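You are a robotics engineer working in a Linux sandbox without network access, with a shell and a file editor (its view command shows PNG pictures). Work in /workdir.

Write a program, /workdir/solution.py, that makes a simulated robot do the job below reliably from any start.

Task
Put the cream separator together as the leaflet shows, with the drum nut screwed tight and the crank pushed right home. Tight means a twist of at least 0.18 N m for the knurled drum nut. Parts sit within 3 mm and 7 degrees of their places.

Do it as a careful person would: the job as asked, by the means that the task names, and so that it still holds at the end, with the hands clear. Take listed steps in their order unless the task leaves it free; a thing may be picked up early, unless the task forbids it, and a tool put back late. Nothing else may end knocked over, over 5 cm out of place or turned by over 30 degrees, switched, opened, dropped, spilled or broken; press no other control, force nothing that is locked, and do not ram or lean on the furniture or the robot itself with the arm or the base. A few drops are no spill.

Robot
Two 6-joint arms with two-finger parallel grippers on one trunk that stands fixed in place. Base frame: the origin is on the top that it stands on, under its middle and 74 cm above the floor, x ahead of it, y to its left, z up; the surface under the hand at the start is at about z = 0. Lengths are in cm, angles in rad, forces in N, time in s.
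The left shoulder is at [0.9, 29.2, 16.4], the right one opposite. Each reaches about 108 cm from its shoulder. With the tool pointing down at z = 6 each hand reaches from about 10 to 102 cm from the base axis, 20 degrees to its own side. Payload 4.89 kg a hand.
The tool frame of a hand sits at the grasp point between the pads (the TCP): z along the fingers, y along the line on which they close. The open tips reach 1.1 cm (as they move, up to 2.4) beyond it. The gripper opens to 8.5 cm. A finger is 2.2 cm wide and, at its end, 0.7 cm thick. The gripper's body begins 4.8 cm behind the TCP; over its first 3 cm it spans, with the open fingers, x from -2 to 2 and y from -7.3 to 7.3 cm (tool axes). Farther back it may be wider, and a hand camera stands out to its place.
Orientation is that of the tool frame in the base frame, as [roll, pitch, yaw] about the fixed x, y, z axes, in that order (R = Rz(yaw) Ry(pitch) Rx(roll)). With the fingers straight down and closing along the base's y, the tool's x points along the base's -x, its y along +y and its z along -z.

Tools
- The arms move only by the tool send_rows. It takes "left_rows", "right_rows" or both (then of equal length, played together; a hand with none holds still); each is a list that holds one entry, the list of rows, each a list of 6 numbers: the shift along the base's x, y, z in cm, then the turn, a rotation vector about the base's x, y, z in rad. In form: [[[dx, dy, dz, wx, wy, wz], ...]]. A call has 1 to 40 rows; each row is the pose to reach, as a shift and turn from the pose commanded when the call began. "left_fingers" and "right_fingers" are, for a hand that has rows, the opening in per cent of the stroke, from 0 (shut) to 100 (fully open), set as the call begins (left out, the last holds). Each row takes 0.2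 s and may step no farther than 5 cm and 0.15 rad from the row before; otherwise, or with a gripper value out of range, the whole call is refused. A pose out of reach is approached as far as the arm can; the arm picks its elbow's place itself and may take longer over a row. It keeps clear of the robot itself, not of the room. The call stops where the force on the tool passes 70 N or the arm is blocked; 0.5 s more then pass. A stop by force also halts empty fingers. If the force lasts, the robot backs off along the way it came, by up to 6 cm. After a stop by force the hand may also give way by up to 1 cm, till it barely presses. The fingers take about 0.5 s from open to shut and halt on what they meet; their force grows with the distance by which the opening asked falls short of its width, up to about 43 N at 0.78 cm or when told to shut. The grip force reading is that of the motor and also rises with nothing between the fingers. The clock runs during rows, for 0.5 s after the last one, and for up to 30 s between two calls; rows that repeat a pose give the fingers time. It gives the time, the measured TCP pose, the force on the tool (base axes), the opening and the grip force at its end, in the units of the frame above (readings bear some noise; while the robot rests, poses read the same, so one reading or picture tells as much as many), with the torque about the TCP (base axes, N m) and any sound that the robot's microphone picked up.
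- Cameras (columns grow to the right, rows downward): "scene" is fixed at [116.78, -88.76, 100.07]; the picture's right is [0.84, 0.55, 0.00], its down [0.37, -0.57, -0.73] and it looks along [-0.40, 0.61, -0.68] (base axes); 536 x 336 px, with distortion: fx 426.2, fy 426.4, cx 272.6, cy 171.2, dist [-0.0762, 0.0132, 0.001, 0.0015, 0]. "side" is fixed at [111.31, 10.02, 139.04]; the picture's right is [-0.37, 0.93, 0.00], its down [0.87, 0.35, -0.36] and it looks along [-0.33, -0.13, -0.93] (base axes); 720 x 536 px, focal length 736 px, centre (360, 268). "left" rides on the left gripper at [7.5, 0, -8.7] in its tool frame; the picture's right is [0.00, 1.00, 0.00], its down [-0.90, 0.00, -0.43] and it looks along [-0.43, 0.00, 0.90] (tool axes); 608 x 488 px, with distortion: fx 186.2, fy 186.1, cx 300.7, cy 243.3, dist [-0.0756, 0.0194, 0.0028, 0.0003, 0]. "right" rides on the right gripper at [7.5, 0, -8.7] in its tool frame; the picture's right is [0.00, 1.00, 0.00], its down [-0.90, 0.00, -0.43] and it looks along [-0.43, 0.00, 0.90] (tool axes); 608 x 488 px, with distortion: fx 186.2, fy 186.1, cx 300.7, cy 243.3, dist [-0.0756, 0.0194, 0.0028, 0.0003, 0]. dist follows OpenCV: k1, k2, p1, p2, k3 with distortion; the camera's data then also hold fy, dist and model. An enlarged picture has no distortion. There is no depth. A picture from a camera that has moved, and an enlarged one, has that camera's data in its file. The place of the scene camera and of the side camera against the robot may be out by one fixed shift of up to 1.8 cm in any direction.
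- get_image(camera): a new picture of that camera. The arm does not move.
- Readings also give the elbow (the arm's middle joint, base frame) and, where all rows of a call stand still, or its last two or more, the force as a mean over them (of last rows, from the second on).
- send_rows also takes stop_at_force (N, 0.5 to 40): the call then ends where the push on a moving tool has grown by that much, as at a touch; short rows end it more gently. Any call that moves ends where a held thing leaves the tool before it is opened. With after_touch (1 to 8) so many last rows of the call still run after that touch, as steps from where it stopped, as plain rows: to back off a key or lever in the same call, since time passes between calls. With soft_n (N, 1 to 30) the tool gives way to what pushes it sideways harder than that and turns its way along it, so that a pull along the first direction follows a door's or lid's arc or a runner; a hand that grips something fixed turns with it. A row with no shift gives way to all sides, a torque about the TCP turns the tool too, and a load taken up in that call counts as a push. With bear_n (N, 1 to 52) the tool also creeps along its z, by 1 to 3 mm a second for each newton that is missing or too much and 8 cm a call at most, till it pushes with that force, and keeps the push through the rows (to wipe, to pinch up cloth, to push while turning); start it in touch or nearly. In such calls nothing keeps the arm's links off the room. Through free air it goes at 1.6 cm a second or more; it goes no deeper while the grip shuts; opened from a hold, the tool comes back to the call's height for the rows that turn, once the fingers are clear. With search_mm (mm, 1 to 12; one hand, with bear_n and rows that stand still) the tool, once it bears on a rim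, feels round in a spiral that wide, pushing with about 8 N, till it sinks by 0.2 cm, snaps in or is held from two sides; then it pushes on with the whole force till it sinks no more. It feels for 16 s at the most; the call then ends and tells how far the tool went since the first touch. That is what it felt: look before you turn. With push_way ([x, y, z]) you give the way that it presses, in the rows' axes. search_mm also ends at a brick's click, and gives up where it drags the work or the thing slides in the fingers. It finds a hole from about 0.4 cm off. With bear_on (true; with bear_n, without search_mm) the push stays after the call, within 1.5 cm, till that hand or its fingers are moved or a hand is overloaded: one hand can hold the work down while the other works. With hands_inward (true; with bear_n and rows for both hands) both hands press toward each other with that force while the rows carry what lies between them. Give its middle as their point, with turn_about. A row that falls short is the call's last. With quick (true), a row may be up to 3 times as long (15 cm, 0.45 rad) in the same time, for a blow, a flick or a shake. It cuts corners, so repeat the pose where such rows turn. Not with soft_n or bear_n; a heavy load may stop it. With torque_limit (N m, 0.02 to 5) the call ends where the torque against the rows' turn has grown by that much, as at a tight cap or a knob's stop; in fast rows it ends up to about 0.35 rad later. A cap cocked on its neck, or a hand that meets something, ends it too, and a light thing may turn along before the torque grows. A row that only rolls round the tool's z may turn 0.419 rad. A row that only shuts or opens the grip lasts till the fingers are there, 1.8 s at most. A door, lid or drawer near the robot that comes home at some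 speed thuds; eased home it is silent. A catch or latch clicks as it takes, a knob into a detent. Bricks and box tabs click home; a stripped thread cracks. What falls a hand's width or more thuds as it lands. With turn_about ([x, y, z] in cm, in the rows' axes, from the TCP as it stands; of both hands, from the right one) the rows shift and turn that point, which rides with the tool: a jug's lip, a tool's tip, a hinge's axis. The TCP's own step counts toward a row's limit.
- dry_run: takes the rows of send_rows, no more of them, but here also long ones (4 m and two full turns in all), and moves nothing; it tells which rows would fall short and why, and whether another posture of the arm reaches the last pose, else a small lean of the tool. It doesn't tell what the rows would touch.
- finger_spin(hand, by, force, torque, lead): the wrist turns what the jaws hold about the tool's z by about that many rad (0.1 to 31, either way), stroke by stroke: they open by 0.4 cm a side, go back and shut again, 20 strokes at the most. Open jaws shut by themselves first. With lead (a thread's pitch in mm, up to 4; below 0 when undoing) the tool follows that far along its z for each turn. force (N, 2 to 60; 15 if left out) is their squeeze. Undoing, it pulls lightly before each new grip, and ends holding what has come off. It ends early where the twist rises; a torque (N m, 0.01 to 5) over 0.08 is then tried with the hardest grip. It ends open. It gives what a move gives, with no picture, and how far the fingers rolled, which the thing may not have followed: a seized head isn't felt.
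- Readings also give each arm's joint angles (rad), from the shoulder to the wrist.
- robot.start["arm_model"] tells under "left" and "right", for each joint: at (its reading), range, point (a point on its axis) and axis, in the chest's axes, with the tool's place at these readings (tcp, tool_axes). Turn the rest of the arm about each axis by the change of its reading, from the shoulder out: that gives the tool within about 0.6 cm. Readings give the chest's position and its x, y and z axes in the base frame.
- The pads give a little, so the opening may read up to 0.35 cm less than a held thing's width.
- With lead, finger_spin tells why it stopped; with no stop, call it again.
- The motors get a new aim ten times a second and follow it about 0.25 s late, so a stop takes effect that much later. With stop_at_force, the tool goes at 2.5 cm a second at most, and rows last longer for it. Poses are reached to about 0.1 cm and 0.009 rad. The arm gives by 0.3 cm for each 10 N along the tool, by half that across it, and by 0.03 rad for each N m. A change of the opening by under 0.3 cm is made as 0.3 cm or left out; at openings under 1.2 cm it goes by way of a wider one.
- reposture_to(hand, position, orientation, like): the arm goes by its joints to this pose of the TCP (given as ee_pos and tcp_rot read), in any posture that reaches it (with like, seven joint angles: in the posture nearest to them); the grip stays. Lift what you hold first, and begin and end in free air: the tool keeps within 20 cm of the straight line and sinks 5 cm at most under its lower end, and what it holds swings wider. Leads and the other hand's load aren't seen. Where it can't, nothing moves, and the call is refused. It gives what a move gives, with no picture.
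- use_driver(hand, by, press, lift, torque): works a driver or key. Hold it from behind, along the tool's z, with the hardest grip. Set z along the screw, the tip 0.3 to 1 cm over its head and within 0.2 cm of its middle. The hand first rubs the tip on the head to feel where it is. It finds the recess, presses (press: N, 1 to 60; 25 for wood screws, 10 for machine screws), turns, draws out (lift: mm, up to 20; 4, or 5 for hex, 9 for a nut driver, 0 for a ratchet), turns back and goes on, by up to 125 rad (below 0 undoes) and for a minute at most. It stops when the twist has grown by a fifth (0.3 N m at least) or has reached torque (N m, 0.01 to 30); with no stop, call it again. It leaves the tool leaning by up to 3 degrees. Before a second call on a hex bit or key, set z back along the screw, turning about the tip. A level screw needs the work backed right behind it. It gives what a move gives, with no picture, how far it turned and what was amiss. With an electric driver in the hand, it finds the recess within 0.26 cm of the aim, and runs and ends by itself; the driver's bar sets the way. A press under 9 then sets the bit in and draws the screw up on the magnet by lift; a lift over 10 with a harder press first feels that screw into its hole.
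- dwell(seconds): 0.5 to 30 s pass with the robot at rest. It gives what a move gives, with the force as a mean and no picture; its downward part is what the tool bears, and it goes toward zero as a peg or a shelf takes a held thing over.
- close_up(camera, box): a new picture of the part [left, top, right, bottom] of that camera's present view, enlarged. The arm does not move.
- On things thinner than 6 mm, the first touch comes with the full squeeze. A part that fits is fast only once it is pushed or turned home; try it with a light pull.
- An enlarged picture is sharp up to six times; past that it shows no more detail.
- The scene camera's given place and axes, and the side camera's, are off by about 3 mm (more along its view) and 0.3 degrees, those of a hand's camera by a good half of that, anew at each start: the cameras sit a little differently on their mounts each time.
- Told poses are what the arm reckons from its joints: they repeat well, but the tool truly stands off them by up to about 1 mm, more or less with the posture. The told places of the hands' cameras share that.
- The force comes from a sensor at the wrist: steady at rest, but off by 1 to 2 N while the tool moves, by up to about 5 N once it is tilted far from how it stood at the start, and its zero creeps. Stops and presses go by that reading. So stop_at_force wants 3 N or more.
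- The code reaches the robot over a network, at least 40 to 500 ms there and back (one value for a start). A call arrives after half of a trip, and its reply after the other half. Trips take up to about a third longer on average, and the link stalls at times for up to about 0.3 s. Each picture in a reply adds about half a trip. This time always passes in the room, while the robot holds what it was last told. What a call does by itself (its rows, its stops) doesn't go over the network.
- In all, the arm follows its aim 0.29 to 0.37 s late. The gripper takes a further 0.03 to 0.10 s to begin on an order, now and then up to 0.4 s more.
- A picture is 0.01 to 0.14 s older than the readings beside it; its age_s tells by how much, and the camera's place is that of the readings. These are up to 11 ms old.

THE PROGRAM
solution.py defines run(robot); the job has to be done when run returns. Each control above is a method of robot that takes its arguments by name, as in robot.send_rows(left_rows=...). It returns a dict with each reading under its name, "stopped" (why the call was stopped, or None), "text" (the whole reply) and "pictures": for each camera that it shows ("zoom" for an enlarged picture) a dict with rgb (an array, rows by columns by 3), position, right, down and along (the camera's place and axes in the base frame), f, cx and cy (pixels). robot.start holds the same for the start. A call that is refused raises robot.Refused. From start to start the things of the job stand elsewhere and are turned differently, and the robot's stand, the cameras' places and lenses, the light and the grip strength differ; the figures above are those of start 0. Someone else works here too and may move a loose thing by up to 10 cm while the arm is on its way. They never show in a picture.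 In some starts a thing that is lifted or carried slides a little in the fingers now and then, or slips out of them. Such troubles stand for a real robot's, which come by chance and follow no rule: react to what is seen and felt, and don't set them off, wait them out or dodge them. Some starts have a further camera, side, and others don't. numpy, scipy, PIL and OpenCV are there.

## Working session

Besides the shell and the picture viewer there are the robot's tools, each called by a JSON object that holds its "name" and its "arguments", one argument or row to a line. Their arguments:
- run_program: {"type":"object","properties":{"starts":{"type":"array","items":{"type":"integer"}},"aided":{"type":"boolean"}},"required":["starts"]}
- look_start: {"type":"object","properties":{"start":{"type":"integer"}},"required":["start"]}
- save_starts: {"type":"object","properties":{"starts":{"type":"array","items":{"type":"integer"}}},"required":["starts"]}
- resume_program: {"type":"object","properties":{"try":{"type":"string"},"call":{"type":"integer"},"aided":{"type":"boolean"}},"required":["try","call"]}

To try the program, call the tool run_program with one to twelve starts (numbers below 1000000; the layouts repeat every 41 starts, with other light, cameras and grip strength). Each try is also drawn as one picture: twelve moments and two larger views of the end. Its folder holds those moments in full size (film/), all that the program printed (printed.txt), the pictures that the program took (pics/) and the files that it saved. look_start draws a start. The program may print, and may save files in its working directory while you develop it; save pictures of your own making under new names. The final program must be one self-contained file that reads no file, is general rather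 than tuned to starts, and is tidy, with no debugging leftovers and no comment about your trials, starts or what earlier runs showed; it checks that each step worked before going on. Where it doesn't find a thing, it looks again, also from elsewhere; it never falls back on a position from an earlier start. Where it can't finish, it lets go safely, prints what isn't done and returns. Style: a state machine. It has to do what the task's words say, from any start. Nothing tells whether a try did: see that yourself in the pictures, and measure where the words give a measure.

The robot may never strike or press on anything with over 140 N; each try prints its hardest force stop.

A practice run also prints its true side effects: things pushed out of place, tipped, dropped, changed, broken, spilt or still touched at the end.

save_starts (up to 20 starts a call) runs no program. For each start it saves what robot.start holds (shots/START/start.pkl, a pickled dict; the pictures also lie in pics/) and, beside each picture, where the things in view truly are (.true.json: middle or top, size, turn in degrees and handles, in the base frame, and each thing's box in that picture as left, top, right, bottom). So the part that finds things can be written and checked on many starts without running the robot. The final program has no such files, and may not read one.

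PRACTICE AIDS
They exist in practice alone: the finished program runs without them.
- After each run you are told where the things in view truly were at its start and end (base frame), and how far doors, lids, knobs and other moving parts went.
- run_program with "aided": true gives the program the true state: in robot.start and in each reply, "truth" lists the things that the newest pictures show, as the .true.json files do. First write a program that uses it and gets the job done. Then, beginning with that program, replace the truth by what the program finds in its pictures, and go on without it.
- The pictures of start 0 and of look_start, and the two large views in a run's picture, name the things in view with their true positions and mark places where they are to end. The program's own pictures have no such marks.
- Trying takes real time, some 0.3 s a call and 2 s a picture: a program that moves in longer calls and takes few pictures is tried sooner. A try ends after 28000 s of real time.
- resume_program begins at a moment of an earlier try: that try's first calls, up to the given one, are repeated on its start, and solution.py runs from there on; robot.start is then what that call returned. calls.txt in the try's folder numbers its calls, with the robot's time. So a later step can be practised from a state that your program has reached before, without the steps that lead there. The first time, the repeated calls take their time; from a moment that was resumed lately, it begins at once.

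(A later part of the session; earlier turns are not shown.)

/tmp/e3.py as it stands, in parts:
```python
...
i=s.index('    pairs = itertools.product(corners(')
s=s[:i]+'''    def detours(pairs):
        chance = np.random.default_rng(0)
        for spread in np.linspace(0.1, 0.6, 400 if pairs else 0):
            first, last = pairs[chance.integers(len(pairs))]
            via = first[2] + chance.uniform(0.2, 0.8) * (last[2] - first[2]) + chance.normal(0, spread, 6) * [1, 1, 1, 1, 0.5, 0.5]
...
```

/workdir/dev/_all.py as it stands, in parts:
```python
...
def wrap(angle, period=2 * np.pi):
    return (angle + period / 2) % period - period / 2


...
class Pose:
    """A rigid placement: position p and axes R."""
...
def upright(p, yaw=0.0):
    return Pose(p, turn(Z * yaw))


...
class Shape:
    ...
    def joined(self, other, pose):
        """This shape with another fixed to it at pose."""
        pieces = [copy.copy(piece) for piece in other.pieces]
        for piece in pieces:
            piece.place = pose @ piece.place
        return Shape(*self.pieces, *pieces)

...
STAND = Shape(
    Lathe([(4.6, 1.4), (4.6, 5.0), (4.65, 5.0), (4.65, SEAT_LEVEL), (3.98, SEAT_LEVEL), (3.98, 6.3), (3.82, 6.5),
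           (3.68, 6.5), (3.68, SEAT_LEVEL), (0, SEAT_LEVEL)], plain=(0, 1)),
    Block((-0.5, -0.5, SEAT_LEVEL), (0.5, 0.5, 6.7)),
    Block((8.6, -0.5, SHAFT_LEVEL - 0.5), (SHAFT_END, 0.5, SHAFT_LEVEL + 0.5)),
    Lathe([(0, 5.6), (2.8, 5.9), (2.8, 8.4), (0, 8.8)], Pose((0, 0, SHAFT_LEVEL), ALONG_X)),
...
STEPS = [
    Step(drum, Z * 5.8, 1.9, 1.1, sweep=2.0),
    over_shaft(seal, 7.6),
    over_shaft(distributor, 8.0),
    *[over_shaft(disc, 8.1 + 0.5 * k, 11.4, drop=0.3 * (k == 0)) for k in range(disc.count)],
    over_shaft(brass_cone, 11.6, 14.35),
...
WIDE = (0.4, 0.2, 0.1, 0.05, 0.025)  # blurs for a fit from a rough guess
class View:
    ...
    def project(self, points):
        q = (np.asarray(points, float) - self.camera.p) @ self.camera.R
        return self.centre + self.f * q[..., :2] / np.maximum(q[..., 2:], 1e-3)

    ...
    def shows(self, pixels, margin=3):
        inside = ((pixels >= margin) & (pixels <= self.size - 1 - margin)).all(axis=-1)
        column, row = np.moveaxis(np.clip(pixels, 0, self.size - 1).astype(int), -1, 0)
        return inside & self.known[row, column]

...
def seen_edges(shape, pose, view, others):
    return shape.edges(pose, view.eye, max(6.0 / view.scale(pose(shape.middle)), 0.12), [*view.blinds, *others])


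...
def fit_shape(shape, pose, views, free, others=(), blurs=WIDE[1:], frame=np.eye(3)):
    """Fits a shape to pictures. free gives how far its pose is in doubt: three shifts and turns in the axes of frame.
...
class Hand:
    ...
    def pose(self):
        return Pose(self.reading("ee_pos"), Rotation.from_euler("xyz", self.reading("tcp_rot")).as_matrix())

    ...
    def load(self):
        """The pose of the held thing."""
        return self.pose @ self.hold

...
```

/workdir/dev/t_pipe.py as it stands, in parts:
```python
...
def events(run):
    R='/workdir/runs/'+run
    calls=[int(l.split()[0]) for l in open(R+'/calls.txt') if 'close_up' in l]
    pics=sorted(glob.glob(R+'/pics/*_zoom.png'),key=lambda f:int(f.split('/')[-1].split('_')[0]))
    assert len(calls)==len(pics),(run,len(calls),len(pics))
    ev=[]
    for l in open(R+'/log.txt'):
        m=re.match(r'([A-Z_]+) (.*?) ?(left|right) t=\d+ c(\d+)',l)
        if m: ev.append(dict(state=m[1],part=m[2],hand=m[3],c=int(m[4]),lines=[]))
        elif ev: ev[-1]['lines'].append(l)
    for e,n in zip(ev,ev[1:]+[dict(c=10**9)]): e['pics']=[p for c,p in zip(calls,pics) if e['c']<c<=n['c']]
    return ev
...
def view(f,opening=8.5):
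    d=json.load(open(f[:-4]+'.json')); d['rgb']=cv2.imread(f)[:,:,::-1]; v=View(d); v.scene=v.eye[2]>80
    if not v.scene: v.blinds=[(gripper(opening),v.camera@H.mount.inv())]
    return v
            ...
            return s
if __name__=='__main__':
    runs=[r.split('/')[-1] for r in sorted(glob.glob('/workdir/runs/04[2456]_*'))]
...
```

View /workdir/runs/047_start88/film.png

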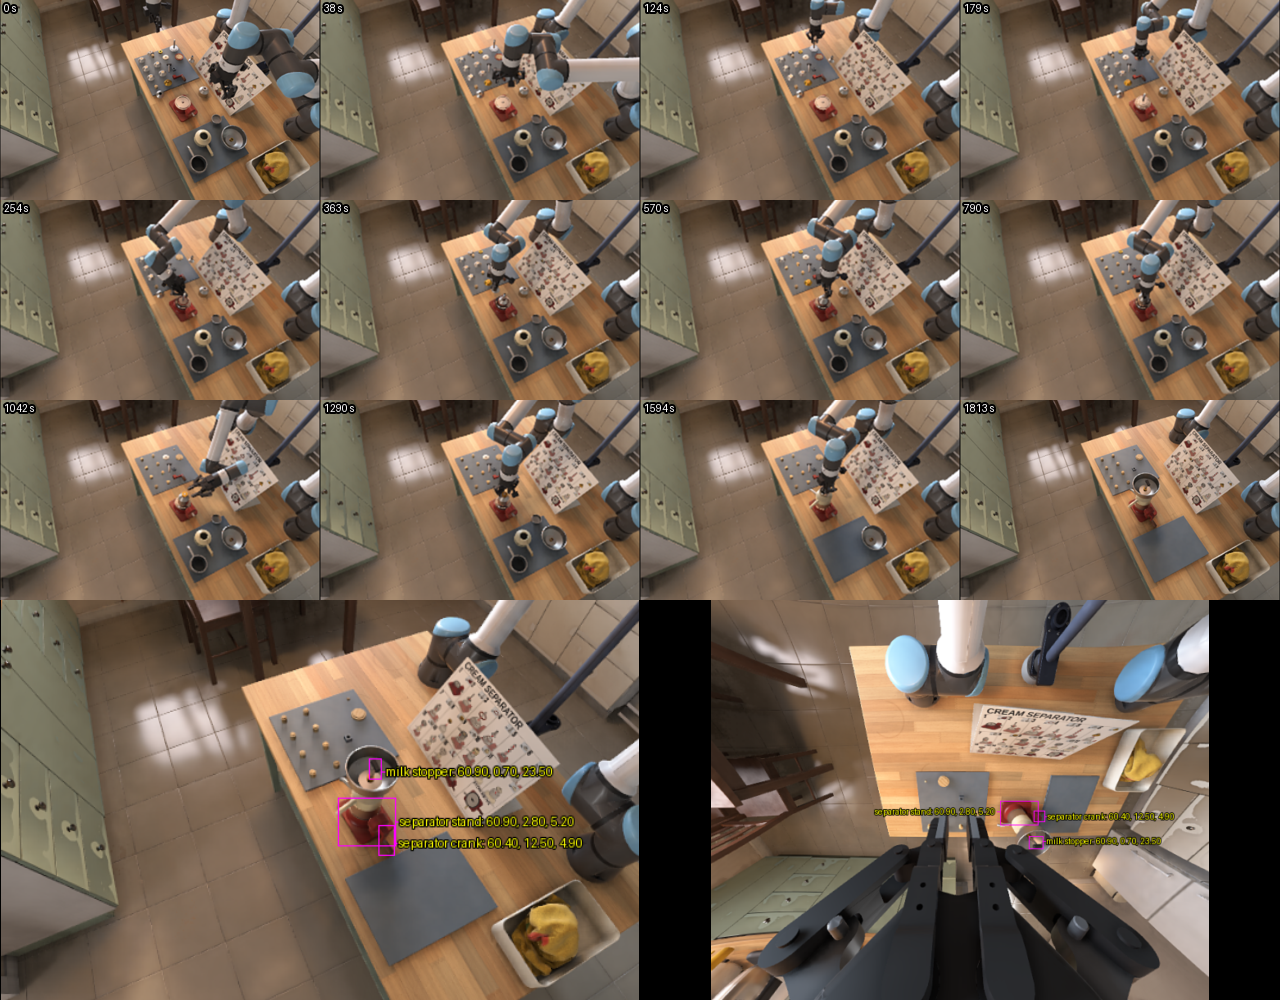

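```bash
cd /workdir/dev; cat > t_end.py <<'E'
from t_pipe import *
import sys
def truth(batch):
    return json.load(open('/workdir/dev/truth_%s.json'%batch))
def one(a):
    batch,n,(x,y,yaw)=a
    R='/workdir/runs/%s_start%s'%(batch,n)
    pics=sorted(glob.glob(R+'/pics/*_zoom.png'),key=lambda f:int(f.split('/')[-1].split('_')[0]))[-4:]
    vs=[view(p) for p in pics]; hand=[v for v in vs if not v.scene]
    M=upright((x,y,0),np.radians(yaw))
    placed={s.part:(s.part.shape,s.seat) for s in STEPS}; placed[stand]=STAND,Pose()
    whole=STAND
    for s in STEPS: whole=whole.joined(s.part.shape,s.seat)
    out='%s'%n; ims=[]
    res={}
    for v in vs:
        # per-view: anchor on the whole machine (absorbs camera error), then fit pipes' yaw
        f=fit_shape(whole,M,[v],(0.5,0.5,0.5,0.003,0.003,0.003),blurs=WIDE); Mv=f.pose
        for part in (steel_spout,cream_spout):
            others=[(sh,Mv@p) for k,(sh,p) in placed.items() if k is not part]; seat=Mv@placed[part][1]
            g=fit_shape(part.pipe,seat,[v],(0.03,0.03,0.03,0.005,0.005,0.1),others+[(part.core,seat)])
            if g.count>12: res.setdefault(part.name,[]).append('%+.1f(%.2f,%d)'%(np.degrees(wrap(g.pose.yaw-seat.yaw)),g.support,g.count))
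        im=v.rgb[:,:,::-1].copy()
        for p in v.project(Mv(seen_edges(whole,Mv,v,())[0])): cv2.circle(im,tuple(int(c) for c in p),1,(0,255,0),-1)
        h=420; im=cv2.resize(im,(int(im.shape[1]*h/im.shape[0]),h),interpolation=cv2.INTER_AREA); cv2.putText(im,str(n),(5,30),0,1,(0,255,255),2); ims.append(im)
    cv2.imwrite('/tmp/end_%s.jpg'%n,np.hstack(ims))
    return out+' '+' | '.join('%s %s'%(k[:5],' '.join(v)) for k,v in res.items())
if __name__=='__main__':
    b=sys.argv[1]
    for s in Pool(2).imap(one,[(b,n,v) for n,v in truth(b).items()]): print(s,flush=True)
E
cat > truth_047.json <<'E'
{"40":[56.4,2.1,-106],"84":[57.4,10.5,10],"86":[51.6,2.0,27],"88":[61.1,0.5,93],"90":[57.4,13.8,-93],"92":[56.5,-2.5,-135],"94":[44.8,7.2,88],"95":[43.9,9.8,90],"96":[55.1,11.8,97],"97":[52.1,5.8,-52]}
E
python3 t_end.py 047; python3 - <<'E'
import cv2,numpy as np
for name,ns in (('a',(40,84,86,88)),('b',(90,92,94)),('c',(95,96,97))):
    ims=[cv2.imread('/tmp/end_%d.jpg'%n) for n in ns]; w=max(i.shape[1] for i in ims)
    cv2.imwrite('/tmp/end_%s.png'%name,np.vstack([np.pad(i,((0,0),(0,w-i.shape[1]),(0,0))) for i in ims])); print(w)
E
```

```text
40 cream -0.1(0.60,31) +0.2(0.49,28) | steel +0.8(0.23,17)
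84 cream -0.2(0.72,33) +0.0(0.72,18)
86 cream +0.2(0.53,30) +0.1(0.54,38) | steel -0.3(0.63,32)
88 cream -1.3(0.64,23) -2.4(0.58,15) -0.8(0.38,38) | steel -0.8(0.47,15) -0.3(0.61,18)
90 cream -0.0(0.68,33) | steel +2.6(0.35,31)
92 cream -0.3(0.69,24) | steel -2.1(0.70,16) +0.3(0.41,30)
94 cream +1.0(0.72,24) +0.2(0.60,16) +0.2(0.51,38) | steel +0.3(0.62,15) +0.5(0.56,30)
95 cream +0.0(0.67,25) -0.8(0.50,15) -0.4(0.83,28) | steel -0.1(0.59,15) -1.8(0.41,26)
96 steel -0.0(0.60,16) -0.1(0.67,25) | cream -0.1(0.65,27) +0.7(0.55,40)
97 cream -0.1(0.74,14) -1.4(0.74,23) | steel +0.3(0.44,13) -0.0(0.69,35)
2253
2253
2253
```

View /tmp/end_a.png

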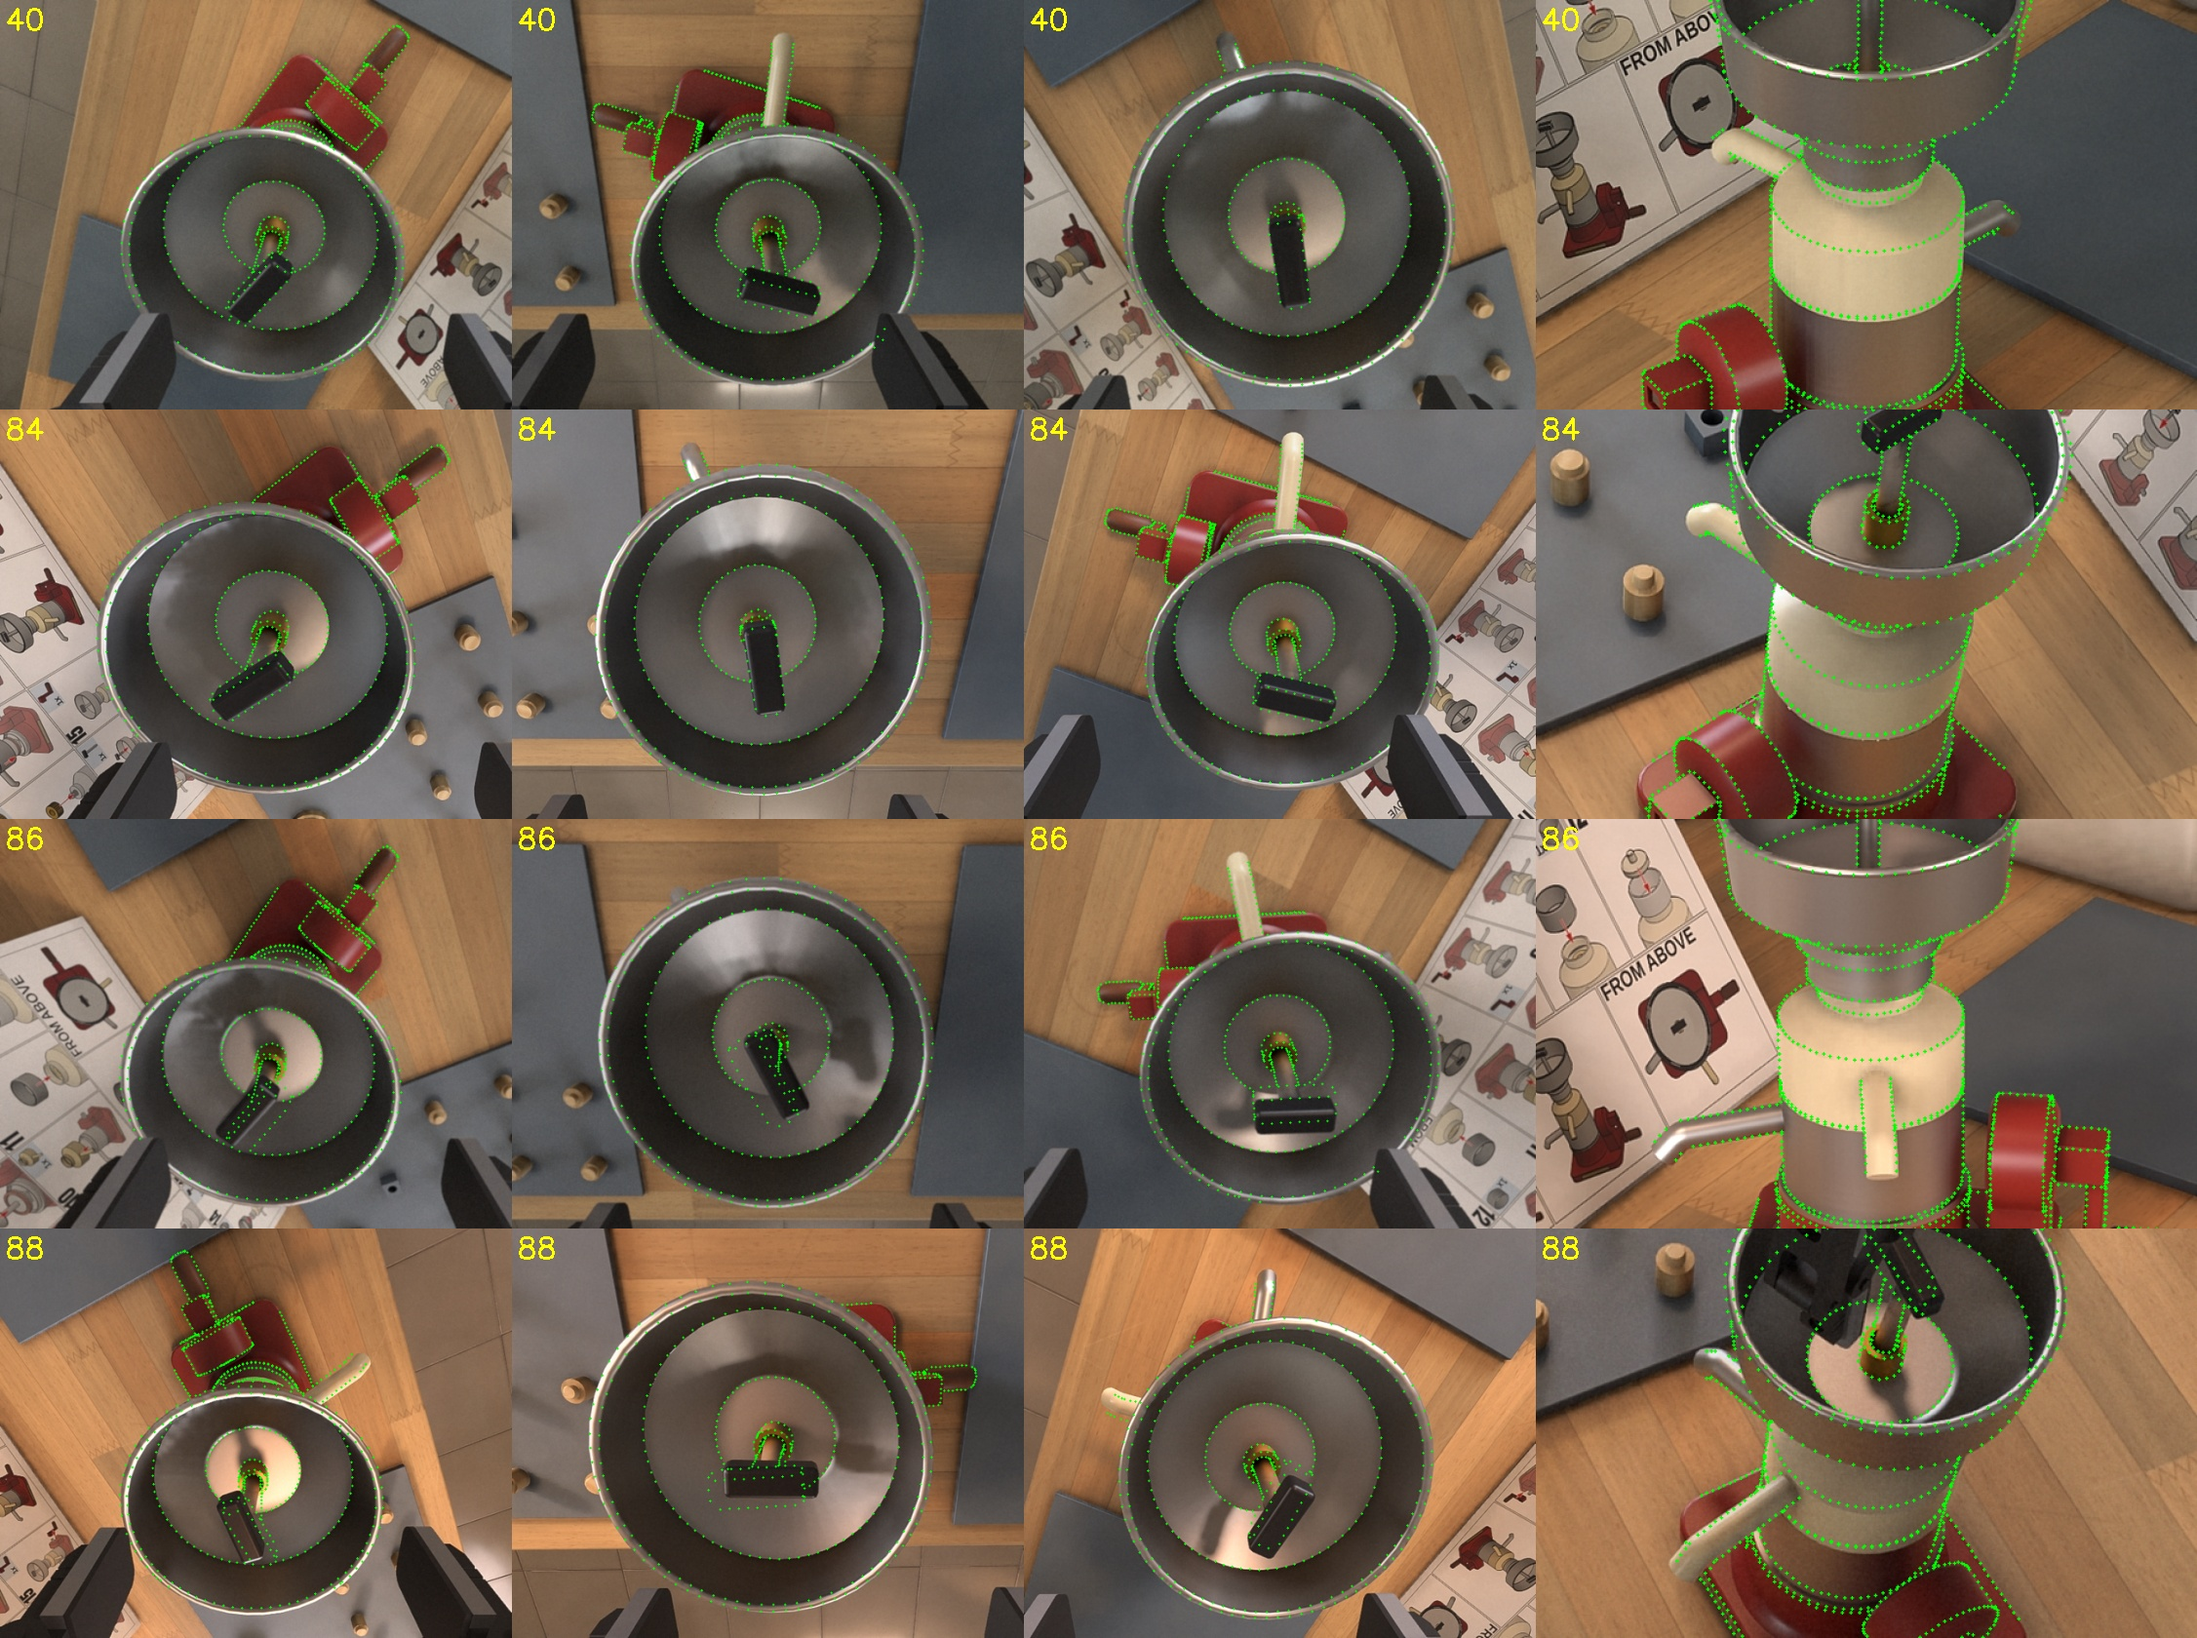

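```bash
cd /workdir/dev; python3 - <<'E'
import cv2,numpy as np
ims=[cv2.imread('/tmp/end_%d.jpg'%n) for n in (90,92,94,95,96,97)]; w=max(i.shape[1] for i in ims)
im=np.vstack([np.pad(i,((0,0),(0,w-i.shape[1]),(0,0))) for i in ims]); cv2.imwrite('/tmp/end_b.png',cv2.resize(im,None,fx=.62,fy=.62,interpolation=cv2.INTER_AREA))
E
grep -n "Step(" -A1 b_table.py | head -60; sed -n 60,122p b_table.py
```

```text
136:    return Step(part, Z * height, SHAFT_TOP + 0.7 - height, mouth - height, **how)
137-
--
140:    Step(drum, Z * 5.8, 1.9, 1.1, sweep=2.0),
141-    over_shaft(seal, 7.6),
--
147:    Step(steel_spout, Z * 5.9, 10.5, 0.7, yaw=195, press=8),
148:    Step(cream_spout, Z * 11.0, 5.4, 0.7, yaw=280, press=8),
149:    Step(chamber, Z * 16.1, 1.6, 0.7, press=8),
150:    Step(milk_float, Z * 17.1, 3.0, 2.3),
151:    Step(tank, Z * 18.6, 1.8, 0.8, press=8),
152:    Step(stopper, Z * 19.6, 2.6, 1.6, press=5),
153:    Step(crank, (8.8, 0, SHAFT_LEVEL), 3.0, 2.1, way=X, drop=1.2)]
ON_SOCKET = turn(-Y * np.arctan2(4.85, 1.5))  # the crank stands on its socket's mouth and its arm's end
CORNERS = [(0, 0.8), (0.55, 0.55), (0.8, 0.3)]


def by_tube(height):
    """The grip on a spout's tube, which leaves it at this height."""
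    return Grip((0, 0, 2.9), 1.3, CORNERS[:2], (20, 35, 50, 70, 90), range(0, 180, 30), cost=3,
                frame=Pose((4.2, 0, height), swing(Z, (4.95, 0, -0.55))))


stand = Part("stand", STAND, "any", period=FULL, cored=True)
tray = Part("tray", TRAY, period=FULL)
mat = Part("mat", MAT, period=np.pi)
leaflet = Part("leaflet", LEAFLET, period=FULL)
tub = Part("tub", TUB, period=np.pi)
pedestal = Part("pedestal", PEDESTAL)
FIXTURES = [tray, mat, leaflet, tub, pedestal]

drum = Part("drum bottom", DRUM, tilts=(0, 40, 107), rights=15, grips=[
    Grip((0, 0, 8.3), 1.2, [(0, 1.5)]), Grip((0, 0, 5.5), 1.2, CORNERS[:2], SLANTS, cost=0.5),
    Grip((0, 0, 1.65), 6.2, CORNERS[:2], SLANTS[2:], cost=2)])
WALL = dict(width=0.5, bites=[(1.1, 0)], leans=(45,), gap=0.4, plumb=True)
seal = Part("seal", SEAL, "red", grips=[Grip((2.82, 0, 0.06), **WALL, spins=range(0, 360, 30), drop=0.4)])
RAISED_WALL = [Grip((2.82, 0, -0.1), **WALL, spins=(spin,), cost=abs(spin) / 30, drop=0.5) for spin in (0, -15, 15)]
ON_RIM = [Grip((3.42, 0, 0.5), 0, [(0, 0)], spins=(0,), gap=0), Grip((0, 3.82, 0.5), 0, [(0, 0)], spins=(-90,), gap=0)]
BEHIND_RIM = [Grip((-4.05, 0, 0), 0, [(0, 0)], spins=(0,), gap=0), Grip((0, -4.45, 0), 0, [(0, 0)], spins=(-90,), gap=0)]
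distributor = Part("distributor", DISTRIBUTOR, rights=40, grips=[
    Grip((0, 0, 3.5), 1.7, [(0, 1.2)]), Grip((0, 0, 3.0), 1.7, CORNERS, SLANTS, cost=0.5)])
BY_RIM = Grip((0, 0, 0), 5.2, CORNERS, (0, *SLANTS), cost=2, drop=0.55)
disc = Part("cone disc", DISC, count=7, rights=70, grips=[
    Grip((0, 0, 0), 5.2, [(0, 0.78)], drop=0.55), Grip((0, 0, 1.35), 2.6, [(0, 0.4)], ask=2.2, stages=4, cost=1), BY_RIM])
brass_cone = Part("brass cone", BRASS_CONE, "brass", rights=65, grips=[Grip((0, 0, 1.85), 2.0, [(0, 0.35)]), BY_RIM])
hood = Part("hood", HOOD, rights=40, grips=[
    Grip((0, 0, 3.2), 6.0, [(0, 1.0)]), Grip((0, 0, 5.9), 3.0, [(0, 0.35)], cost=1),
    Grip((0, 0, 3.0), 6.0, [(0, 0.8)], SLANTS, cost=1)])
nut = Part("drum nut", NUT, "brass", rights=62, grips=[
    Grip((0, 0, 0.6), 2.9, [(0, 0.35)]), Grip((0, 0, 0.55), 2.9, CORNERS[1:], SLANTS, cost=2)])
steel_spout = Part("steel spout", STEEL_SPOUT, rights=50, period=FULL, piped=True, grips=[
    Grip((0, 0, 5.35), 7.9, [(0, 0.4)]), by_tube(3.5)])
cream_spout = Part("cream spout", CREAM_SPOUT, rights=50, period=FULL, piped=True, grips=[
    Grip((0, 0, 5.45), 4.85, [(0, 0.5)]), Grip((0, 0, 5.45), 4.85, CORNERS[2:], SLANTS[:5], cost=2), by_tube(2.6)])
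chamber = Part("float chamber", CHAMBER, rights=45, grips=[Grip((0, 0, 2.2), 5.8, [(0, 0.8)], (0, *SLANTS))])
TO_POUR = Grip((0, 0, 2.2), 5.8, [(0, 1.2)], (62, 70))
milk_float = Part("float", FLOAT, rights=70, grips=[
    Grip((0, 0, 1.55), 1.2, [(0, 0.38)], gap=0.3), Grip((0, 0, 0.5), 4.4, CORNERS, (0, *SLANTS), cost=2)])
tank = Part("tank", TANK, rights=70, grips=[
    Grip((0, 0, 2.0), 1.8, [(0, 0.7)]), Grip((0, 0, 2.0), 1.8, CORNERS[1:2], (15, 30), cost=1),
    Grip((0, 0, 0.3), 6.7, CORNERS[2:], (110, 125), cost=2)])
stopper = Part("stopper", STOPPER, "dark", tilts=(90,), rests=[LYING], period=np.pi, grips=[
    Grip((0, 0, 6.9), 3.4, [(0, 0.45), (0.75, 0.35), (0.8, 0.25)], (0, *SLANTS[:-1]), (0,), gap=0.4),
    *[Grip((0, 0, z), 1.0, [(0, 0.35), (0.8, 0.25)], SLANTS[:-1], (0,), gap=0.4, cost=0.5) for z in (2.5, 3.5, 4.5)],
    Grip((0, 0, 6.9), 1.14, [(0, 0.5)], spins=(90,), cost=0.3)])
crank = Part("crank", CRANK, "red", tilts=(90, -90), rests=[ON_SOCKET, LYING, LYING.T], period=FULL, grips=[
    Grip((0, -1.4, 0), 2.0, [(0, 0.7)], range(10, 65, 10), (90,)),
    *[Grip((1.95, 0, z), 0.9, [(0.7, 0.4), (0.4, 0.6)], (45, 55, 65), (0,), gap=0.35, cost=1) for z in (-2.3, -2.7)],
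    *[Grip((0, 0, z), 2.0, CORNERS[:2], range(30, 155, 15), (0,), frame=Pose((2.4, 0, -5), ALONG_X)) for z in (2.0, 3.0)],
    Grip((1.2, 0, 0), 2.4, CORNERS[:2], range(45, 140, 15), (0,), cost=1)])
REVERSIBLE = [seal, nut]  # either way up


class Step:
    """One step of the leaflet: where a part sits in the stand's frame, and how it gets there.
```

View /tmp/end_b.png

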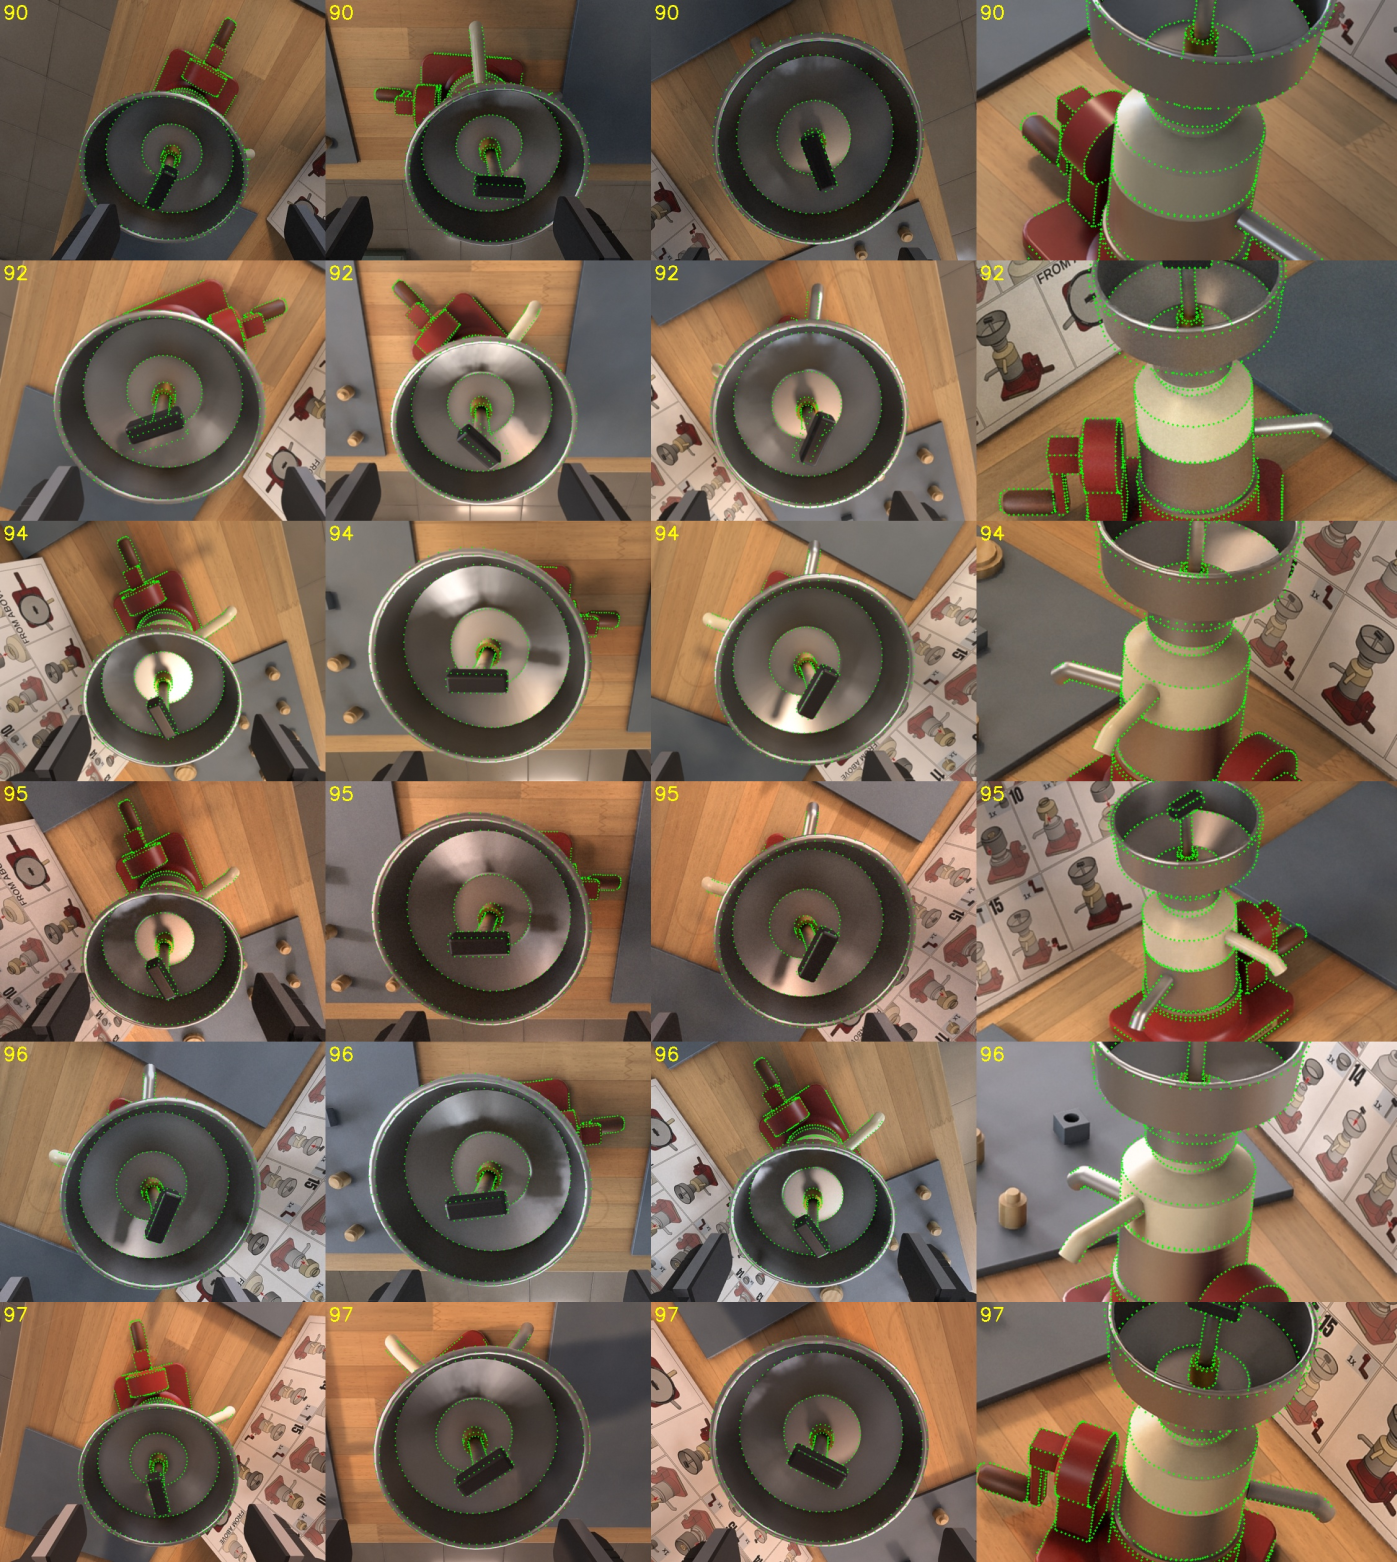

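```bash
cd /workdir/runs; head -c 600 047_start95/calls.txt; echo; grep -n -i "stop\|force" 047_start95/calls.txt | cut -c1-200 | awk 'NR<=3'; echo; grep -c . 047_start95/calls.txt; grep -n "finger_spin" 047_start*/calls.txt | cut -c1-170 | head -50
```

```text
1 3.2 s send_rows
2 5.9 s send_rows
3 6.0 s close_up
4 9.6 s send_rows
5 9.7 s close_up
6 9.8 s close_up
7 10.0 s close_up
8 10.1 s close_up
9 12.5 s send_rows
10 12.6 s close_up
11 12.8 s close_up
12 12.9 s close_up
13 13.0 s close_up
14 16.2 s send_rows
15 19.2 s send_rows
16 19.3 s close_up
17 19.4 s close_up
18 19.6 s close_up
19 19.7 s close_up
20 22.3 s send_rows
21 22.4 s close_up
22 22.6 s close_up
23 22.7 s close_up
24 22.8 s close_up
25 28.9 s send_rows
26 33.5 s send_rows
27 33.6 s close_up
28 35.7 s send_rows
29 35.8 s close_up
30 40.5 s send_rows
31 40.6 s close_up
32 42.7 s send_

623
047_start40/calls.txt:359:359 904.4 s finger_spin
047_start40/calls.txt:363:363 976.4 s finger_spin
047_start40/calls.txt:367:367 1014.7 s finger_spin
047_start84/calls.txt:346:346 864.2 s finger_spin
047_start84/calls.txt:350:350 939.2 s finger_spin
047_start84/calls.txt:354:354 978.0 s finger_spin
047_start86/calls.txt:299:299 755.7 s finger_spin
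047_start86/calls.txt:303:303 830.5 s finger_spin
047_start86/calls.txt:307:307 869.8 s finger_spin
047_start88/calls.txt:394:394 989.4 s finger_spin
047_start88/calls.txt:455:455 1225.0 s finger_spin
047_start88/calls.txt:459:459 1288.0 s finger_spin
047_start88/calls.txt:463:463 1335.4 s finger_spin
047_start90/calls.txt:302:302 874.8 s finger_spin
047_start90/calls.txt:306:306 949.7 s finger_spin
047_start90/calls.txt:310:310 989.4 s finger_spin
047_start92/calls.txt:323:323 874.1 s finger_spin
047_start92/calls.txt:327:327 948.2 s finger_spin
047_start92/calls.txt:331:331 987.4 s finger_spin
047_start94/calls.txt:314:314 728.4 s finger_spin
047_start94/calls.txt:318:318 801.4 s finger_spin
047_start94/calls.txt:322:322 853.6 s finger_spin
047_start95/calls.txt:438:438 1066.3 s finger_spin
047_start95/calls.txt:442:442 1140.1 s finger_spin
047_start95/calls.txt:446:446 1178.3 s finger_spin
047_start96/calls.txt:306:306 762.9 s finger_spin
047_start96/calls.txt:310:310 838.4 s finger_spin
047_start96/calls.txt:314:314 879.6 s finger_spin
047_start97/calls.txt:298:298 714.3 s finger_spin
047_start97/calls.txt:302:302 786.4 s finger_spin
047_start97/calls.txt:306:306 824.4 s finger_spin
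```

```bash
cd /workdir/dev; cat > t_mov.py <<'E'
from t_pipe import *
import sys
run,x,y,yaw,t0=sys.argv[1],*map(float,sys.argv[2:6])
R='/workdir/runs/'+run
calls=[(int(l.split()[0]),float(l.split()[1])) for l in open(R+'/calls.txt') if 'close_up' in l]
pics=sorted(glob.glob(R+'/pics/*_zoom.png'),key=lambda f:int(f.split('/')[-1].split('_')[0]))
M=upright((x,y,0),np.radians(yaw))
def one(a):
    (c,t),p=a
    v=view(p)
    if not v.shows(v.project([M(Z*4)]),0)[0]: return '%d %.0f %s -'%(c,t,p.split('/')[-1])
    whole=STAND
    for s in STEPS[:-4]: whole=whole.joined(s.part.shape,s.seat) if t>t0 else whole
    f=fit_shape(whole,M,[v],(0.5,0.5,0.2,0.003,0.003,0.05),blurs=WIDE)
    return '%d %.0f %s %s s%.2f n%d %s yaw %.1f'%(c,t,p.split('/')[-1],'scene' if v.scene else 'hand ',f.support,f.count,f.pose.p.round(2),np.degrees(f.pose.yaw))
for s in Pool(2).imap(one,[a for a in zip(calls,pics) if a[0][1]>t0]): print(s)
E
python3 t_mov.py 047_start88 61.1 0.5 93 1500; python3 t_mov.py 047_start96 55.1 11.8 97 1050;  awk '$2>1690' ../runs/047_start88/calls.txt | awk '{printf "%s:%s%s ",$1,$2,($4=="close_up"?"P":"")}'; echo; awk '$2>1280' ../runs/047_start96/calls.txt | awk '{printf "%s:%s%s ",$1,$2,($4=="close_up"?"P":"")}'
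```

```text
522 1506 577_zoom.png hand  s0.23 n723 [60.64  0.46  0.22] yaw 95.7
523 1506 578_zoom.png scene s0.14 n633 [59.6   0.61  0.09] yaw 92.1
524 1507 579_zoom.png hand  s0.17 n643 [60.66  0.52 -0.15] yaw 96.3
529 1519 585_zoom.png hand  s0.42 n572 [60.65  0.54  0.12] yaw 95.8
530 1519 586_zoom.png scene s0.26 n674 [59.98  1.63  0.13] yaw 96.3
532 1528 588_zoom.png -
539 1545 595_zoom.png hand  s0.32 n690 [61.01  0.53 -0.1 ] yaw 95.6
540 1546 596_zoom.png scene s0.29 n556 [ 5.992e+01  1.570e+00 -1.000e-02] yaw 96.1
541 1546 597_zoom.png -
546 1556 602_zoom.png hand  s0.46 n477 [60.96  0.59  0.19] yaw 97.2
547 1557 603_zoom.png scene s0.33 n581 [5.992e+01 1.580e+00 4.000e-02] yaw 96.6
550 1568 606_zoom.png -
557 1588 613_zoom.png hand  s0.43 n846 [60.73  0.57 -0.32] yaw 95.8
558 1589 614_zoom.png scene s0.34 n509 [59.92  1.58  0.08] yaw 96.7
559 1589 615_zoom.png -
563 1598 620_zoom.png hand  s0.49 n561 [60.78  0.59 -0.27] yaw 96.4
564 1599 621_zoom.png scene s0.39 n547 [59.89  1.53  0.  ] yaw 96.7
566 1604 623_zoom.png -
568 1609 625_zoom.png -
576 1639 633_zoom.png hand  s0.15 n774 [60.79  0.32 -0.32] yaw 95.8
577 1640 634_zoom.png scene s0.20 n497 [59.96  1.57 -0.06] yaw 89.9
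578 1640 635_zoom.png hand  s0.18 n438 [60.79  0.34 -0.17] yaw 95.9
583 1652 640_zoom.png hand  s0.16 n577 [60.86  0.35  0.24] yaw 96.7
584 1652 641_zoom.png scene s0.23 n506 [59.95  1.55 -0.07] yaw 87.0
586 1663 643_zoom.png -
588 1667 645_zoom.png -
595 1698 653_zoom.png hand  s0.35 n655 [61.02  0.53 -0.09] yaw 95.6
596 1699 654_zoom.png scene s0.26 n446 [ 5.994e+01  1.580e+00 -4.000e-02] yaw 94.1
597 1699 655_zoom.png -
602 1710 660_zoom.png -
603 1710 661_zoom.png scene s0.17 n481 [60.02  1.56  0.08] yaw 94.0
605 1722 663_zoom.png -
607 1726 665_zoom.png -
614 1751 672_zoom.png hand  s0.36 n318 [61.35  0.14 -0.07] yaw 93.6
615 1751 673_zoom.png scene s0.30 n513 [60.    1.62  0.18] yaw 96.5
616 1752 674_zoom.png -
628 1790 687_zoom.png hand  s0.17 n413 [61.47  1.15  0.08] yaw 92.5
629 1790 688_zoom.png scene s0.26 n550 [60.06  1.68  0.12] yaw 90.9
631 1795 690_zoom.png hand  s0.23 n573 [61.44  0.39  0.2 ] yaw 91.7
633 1800 692_zoom.png hand  s0.07 n648 [6.087e+01 8.700e-01 4.000e-02] yaw 95.4
635 1805 694_zoom.png hand  s0.08 n541 [61.13  0.12  0.1 ] yaw 91.7
636 1807 695_zoom.png scene s0.24 n629 [6.004e+01 1.630e+00 1.000e-02] yaw 90.9
384 1050 432_zoom.png -
385 1051 433_zoom.png -
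389 1060 437_zoom.png hand  s0.44 n610 [55.61 11.53 -0.15] yaw 94.2
390 1061 438_zoom.png -
392 1066 440_zoom.png -
394 1071 442_zoom.png -
401 1096 450_zoom.png hand  s0.10 n787 [55.57 11.35 -0.06] yaw 96.2
402 1096 451_zoom.png -
403 1097 452_zoom.png hand  s0.13 n434 [ 5.542e+01  1.141e+01 -5.000e-02] yaw 94.7
408 1109 457_zoom.png hand  s0.14 n567 [55.39 11.47  0.48] yaw 94.6
409 1110 458_zoom.png -
411 1118 460_zoom.png -
418 1137 467_zoom.png hand  s0.08 n637 [55.47 12.    0.09] yaw 102.0
419 1138 468_zoom.png -
420 1138 469_zoom.png -
425 1150 475_zoom.png hand  s0.07 n701 [55.25 11.92 -0.12] yaw 93.6
426 1151 476_zoom.png -
429 1176 479_zoom.png -
431 1181 481_zoom.png -
437 1220 488_zoom.png -
443 1247 494_zoom.png -
445 1251 496_zoom.png -
451 1282 502_zoom.png -
457 1302 509_zoom.png -
459 1305 511_zoom.png -
466 1331 518_zoom.png hand  s0.41 n516 [55.36 11.88 -0.34] yaw 94.4
467 1331 519_zoom.png scene s0.37 n520 [56.19 11.58 -0.39] yaw 93.6
468 1332 520_zoom.png -
481 1386 534_zoom.png hand  s0.17 n419 [55.02 12.09 -0.11] yaw 96.5
482 1386 535_zoom.png scene s0.28 n545 [55.88 11.62 -0.39] yaw 96.3
484 1390 537_zoom.png -
486 1395 539_zoom.png -
488 1400 541_zoom.png -
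489 1402 542_zoom.png scene s0.33 n545 [55.82 11.52 -0.48] yaw 96.3
491 1407 544_zoom.png hand  s0.06 n565 [5.486e+01 1.180e+01 5.000e-02] yaw 97.2
493 1412 546_zoom.png hand  s0.09 n674 [54.71 11.98 -0.  ] yaw 96.8
495 1417 548_zoom.png hand  s0.22 n574 [54.92 11.43 -0.32] yaw 96.4
496 1419 549_zoom.png scene s0.31 n549 [5.627e+01 1.231e+01 2.000e-02] yaw 95.6
593:1692.7 594:1698.1 595:1698.3P 596:1698.8P 597:1699.4P 598:1704.3 599:1706.0 600:1707.6 601:1709.6 602:1709.8P 603:1710.5P 604:1721.8 605:1722.0P 606:1725.7 607:1725.9P 608:1731.9 609:1735.7 610:1737.2 611:1739.2 612:1748.8 613:1750.5 614:1750.7P 615:1751.3P 616:1751.8P 617:1756.9 618:1758.9 619:1760.9 620:1762.2 621:1769.3 622:1773.9 623:1778.8 624:1782.6 625:1784.2 626:1787.1 627:1789.3 628:1789.5P 629:1790.2P 630:1794.8 631:1794.9P 632:1799.8 633:1799.9P 634:1804.7 635:1805.0P 636:1806.7P 637:1812.5 
450:1282.1 451:1282.3P 452:1285.8 453:1287.5 454:1289.5 455:1295.5 456:1301.3 457:1301.5P 458:1305.3 459:1305.4P 460:1310.7 461:1314.0 462:1315.6 463:1317.7 464:1328.2 465:1330.5 466:1330.7P 467:1331.4P 468:1332.0P 469:1335.7 470:1353.0 471:1354.7 472:1357.7 473:1359.7 474:1366.9 475:1369.2 476:1374.6 477:1378.4 478:1380.1 479:1383.1 480:1385.3 481:1385.5P 482:1386.1P 483:1389.6 484:1389.8P 485:1394.8 486:1394.9P 487:1399.9 488:1400.1P 489:1402.4P 490:1406.8 491:1407.0P 492:1411.9 493:1412.0P 494:1417.0 495:1417.2P 496:1418.9P 497:1425.0 
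```

```bash
cd /workdir/dev; R=../runs/047_start88/pics; S=../runs/047_start96/pics; python3 ut.py /tmp/q.png 4 0.55 $R/672_zoom.png $R/673_zoom.png $R/674_zoom.png $R/687_zoom.png $S/518_zoom.png $S/519_zoom.png $S/520_zoom.png $S/534_zoom.png; sed -n 172,330p e_hand.py
```

```text
(no output)
```

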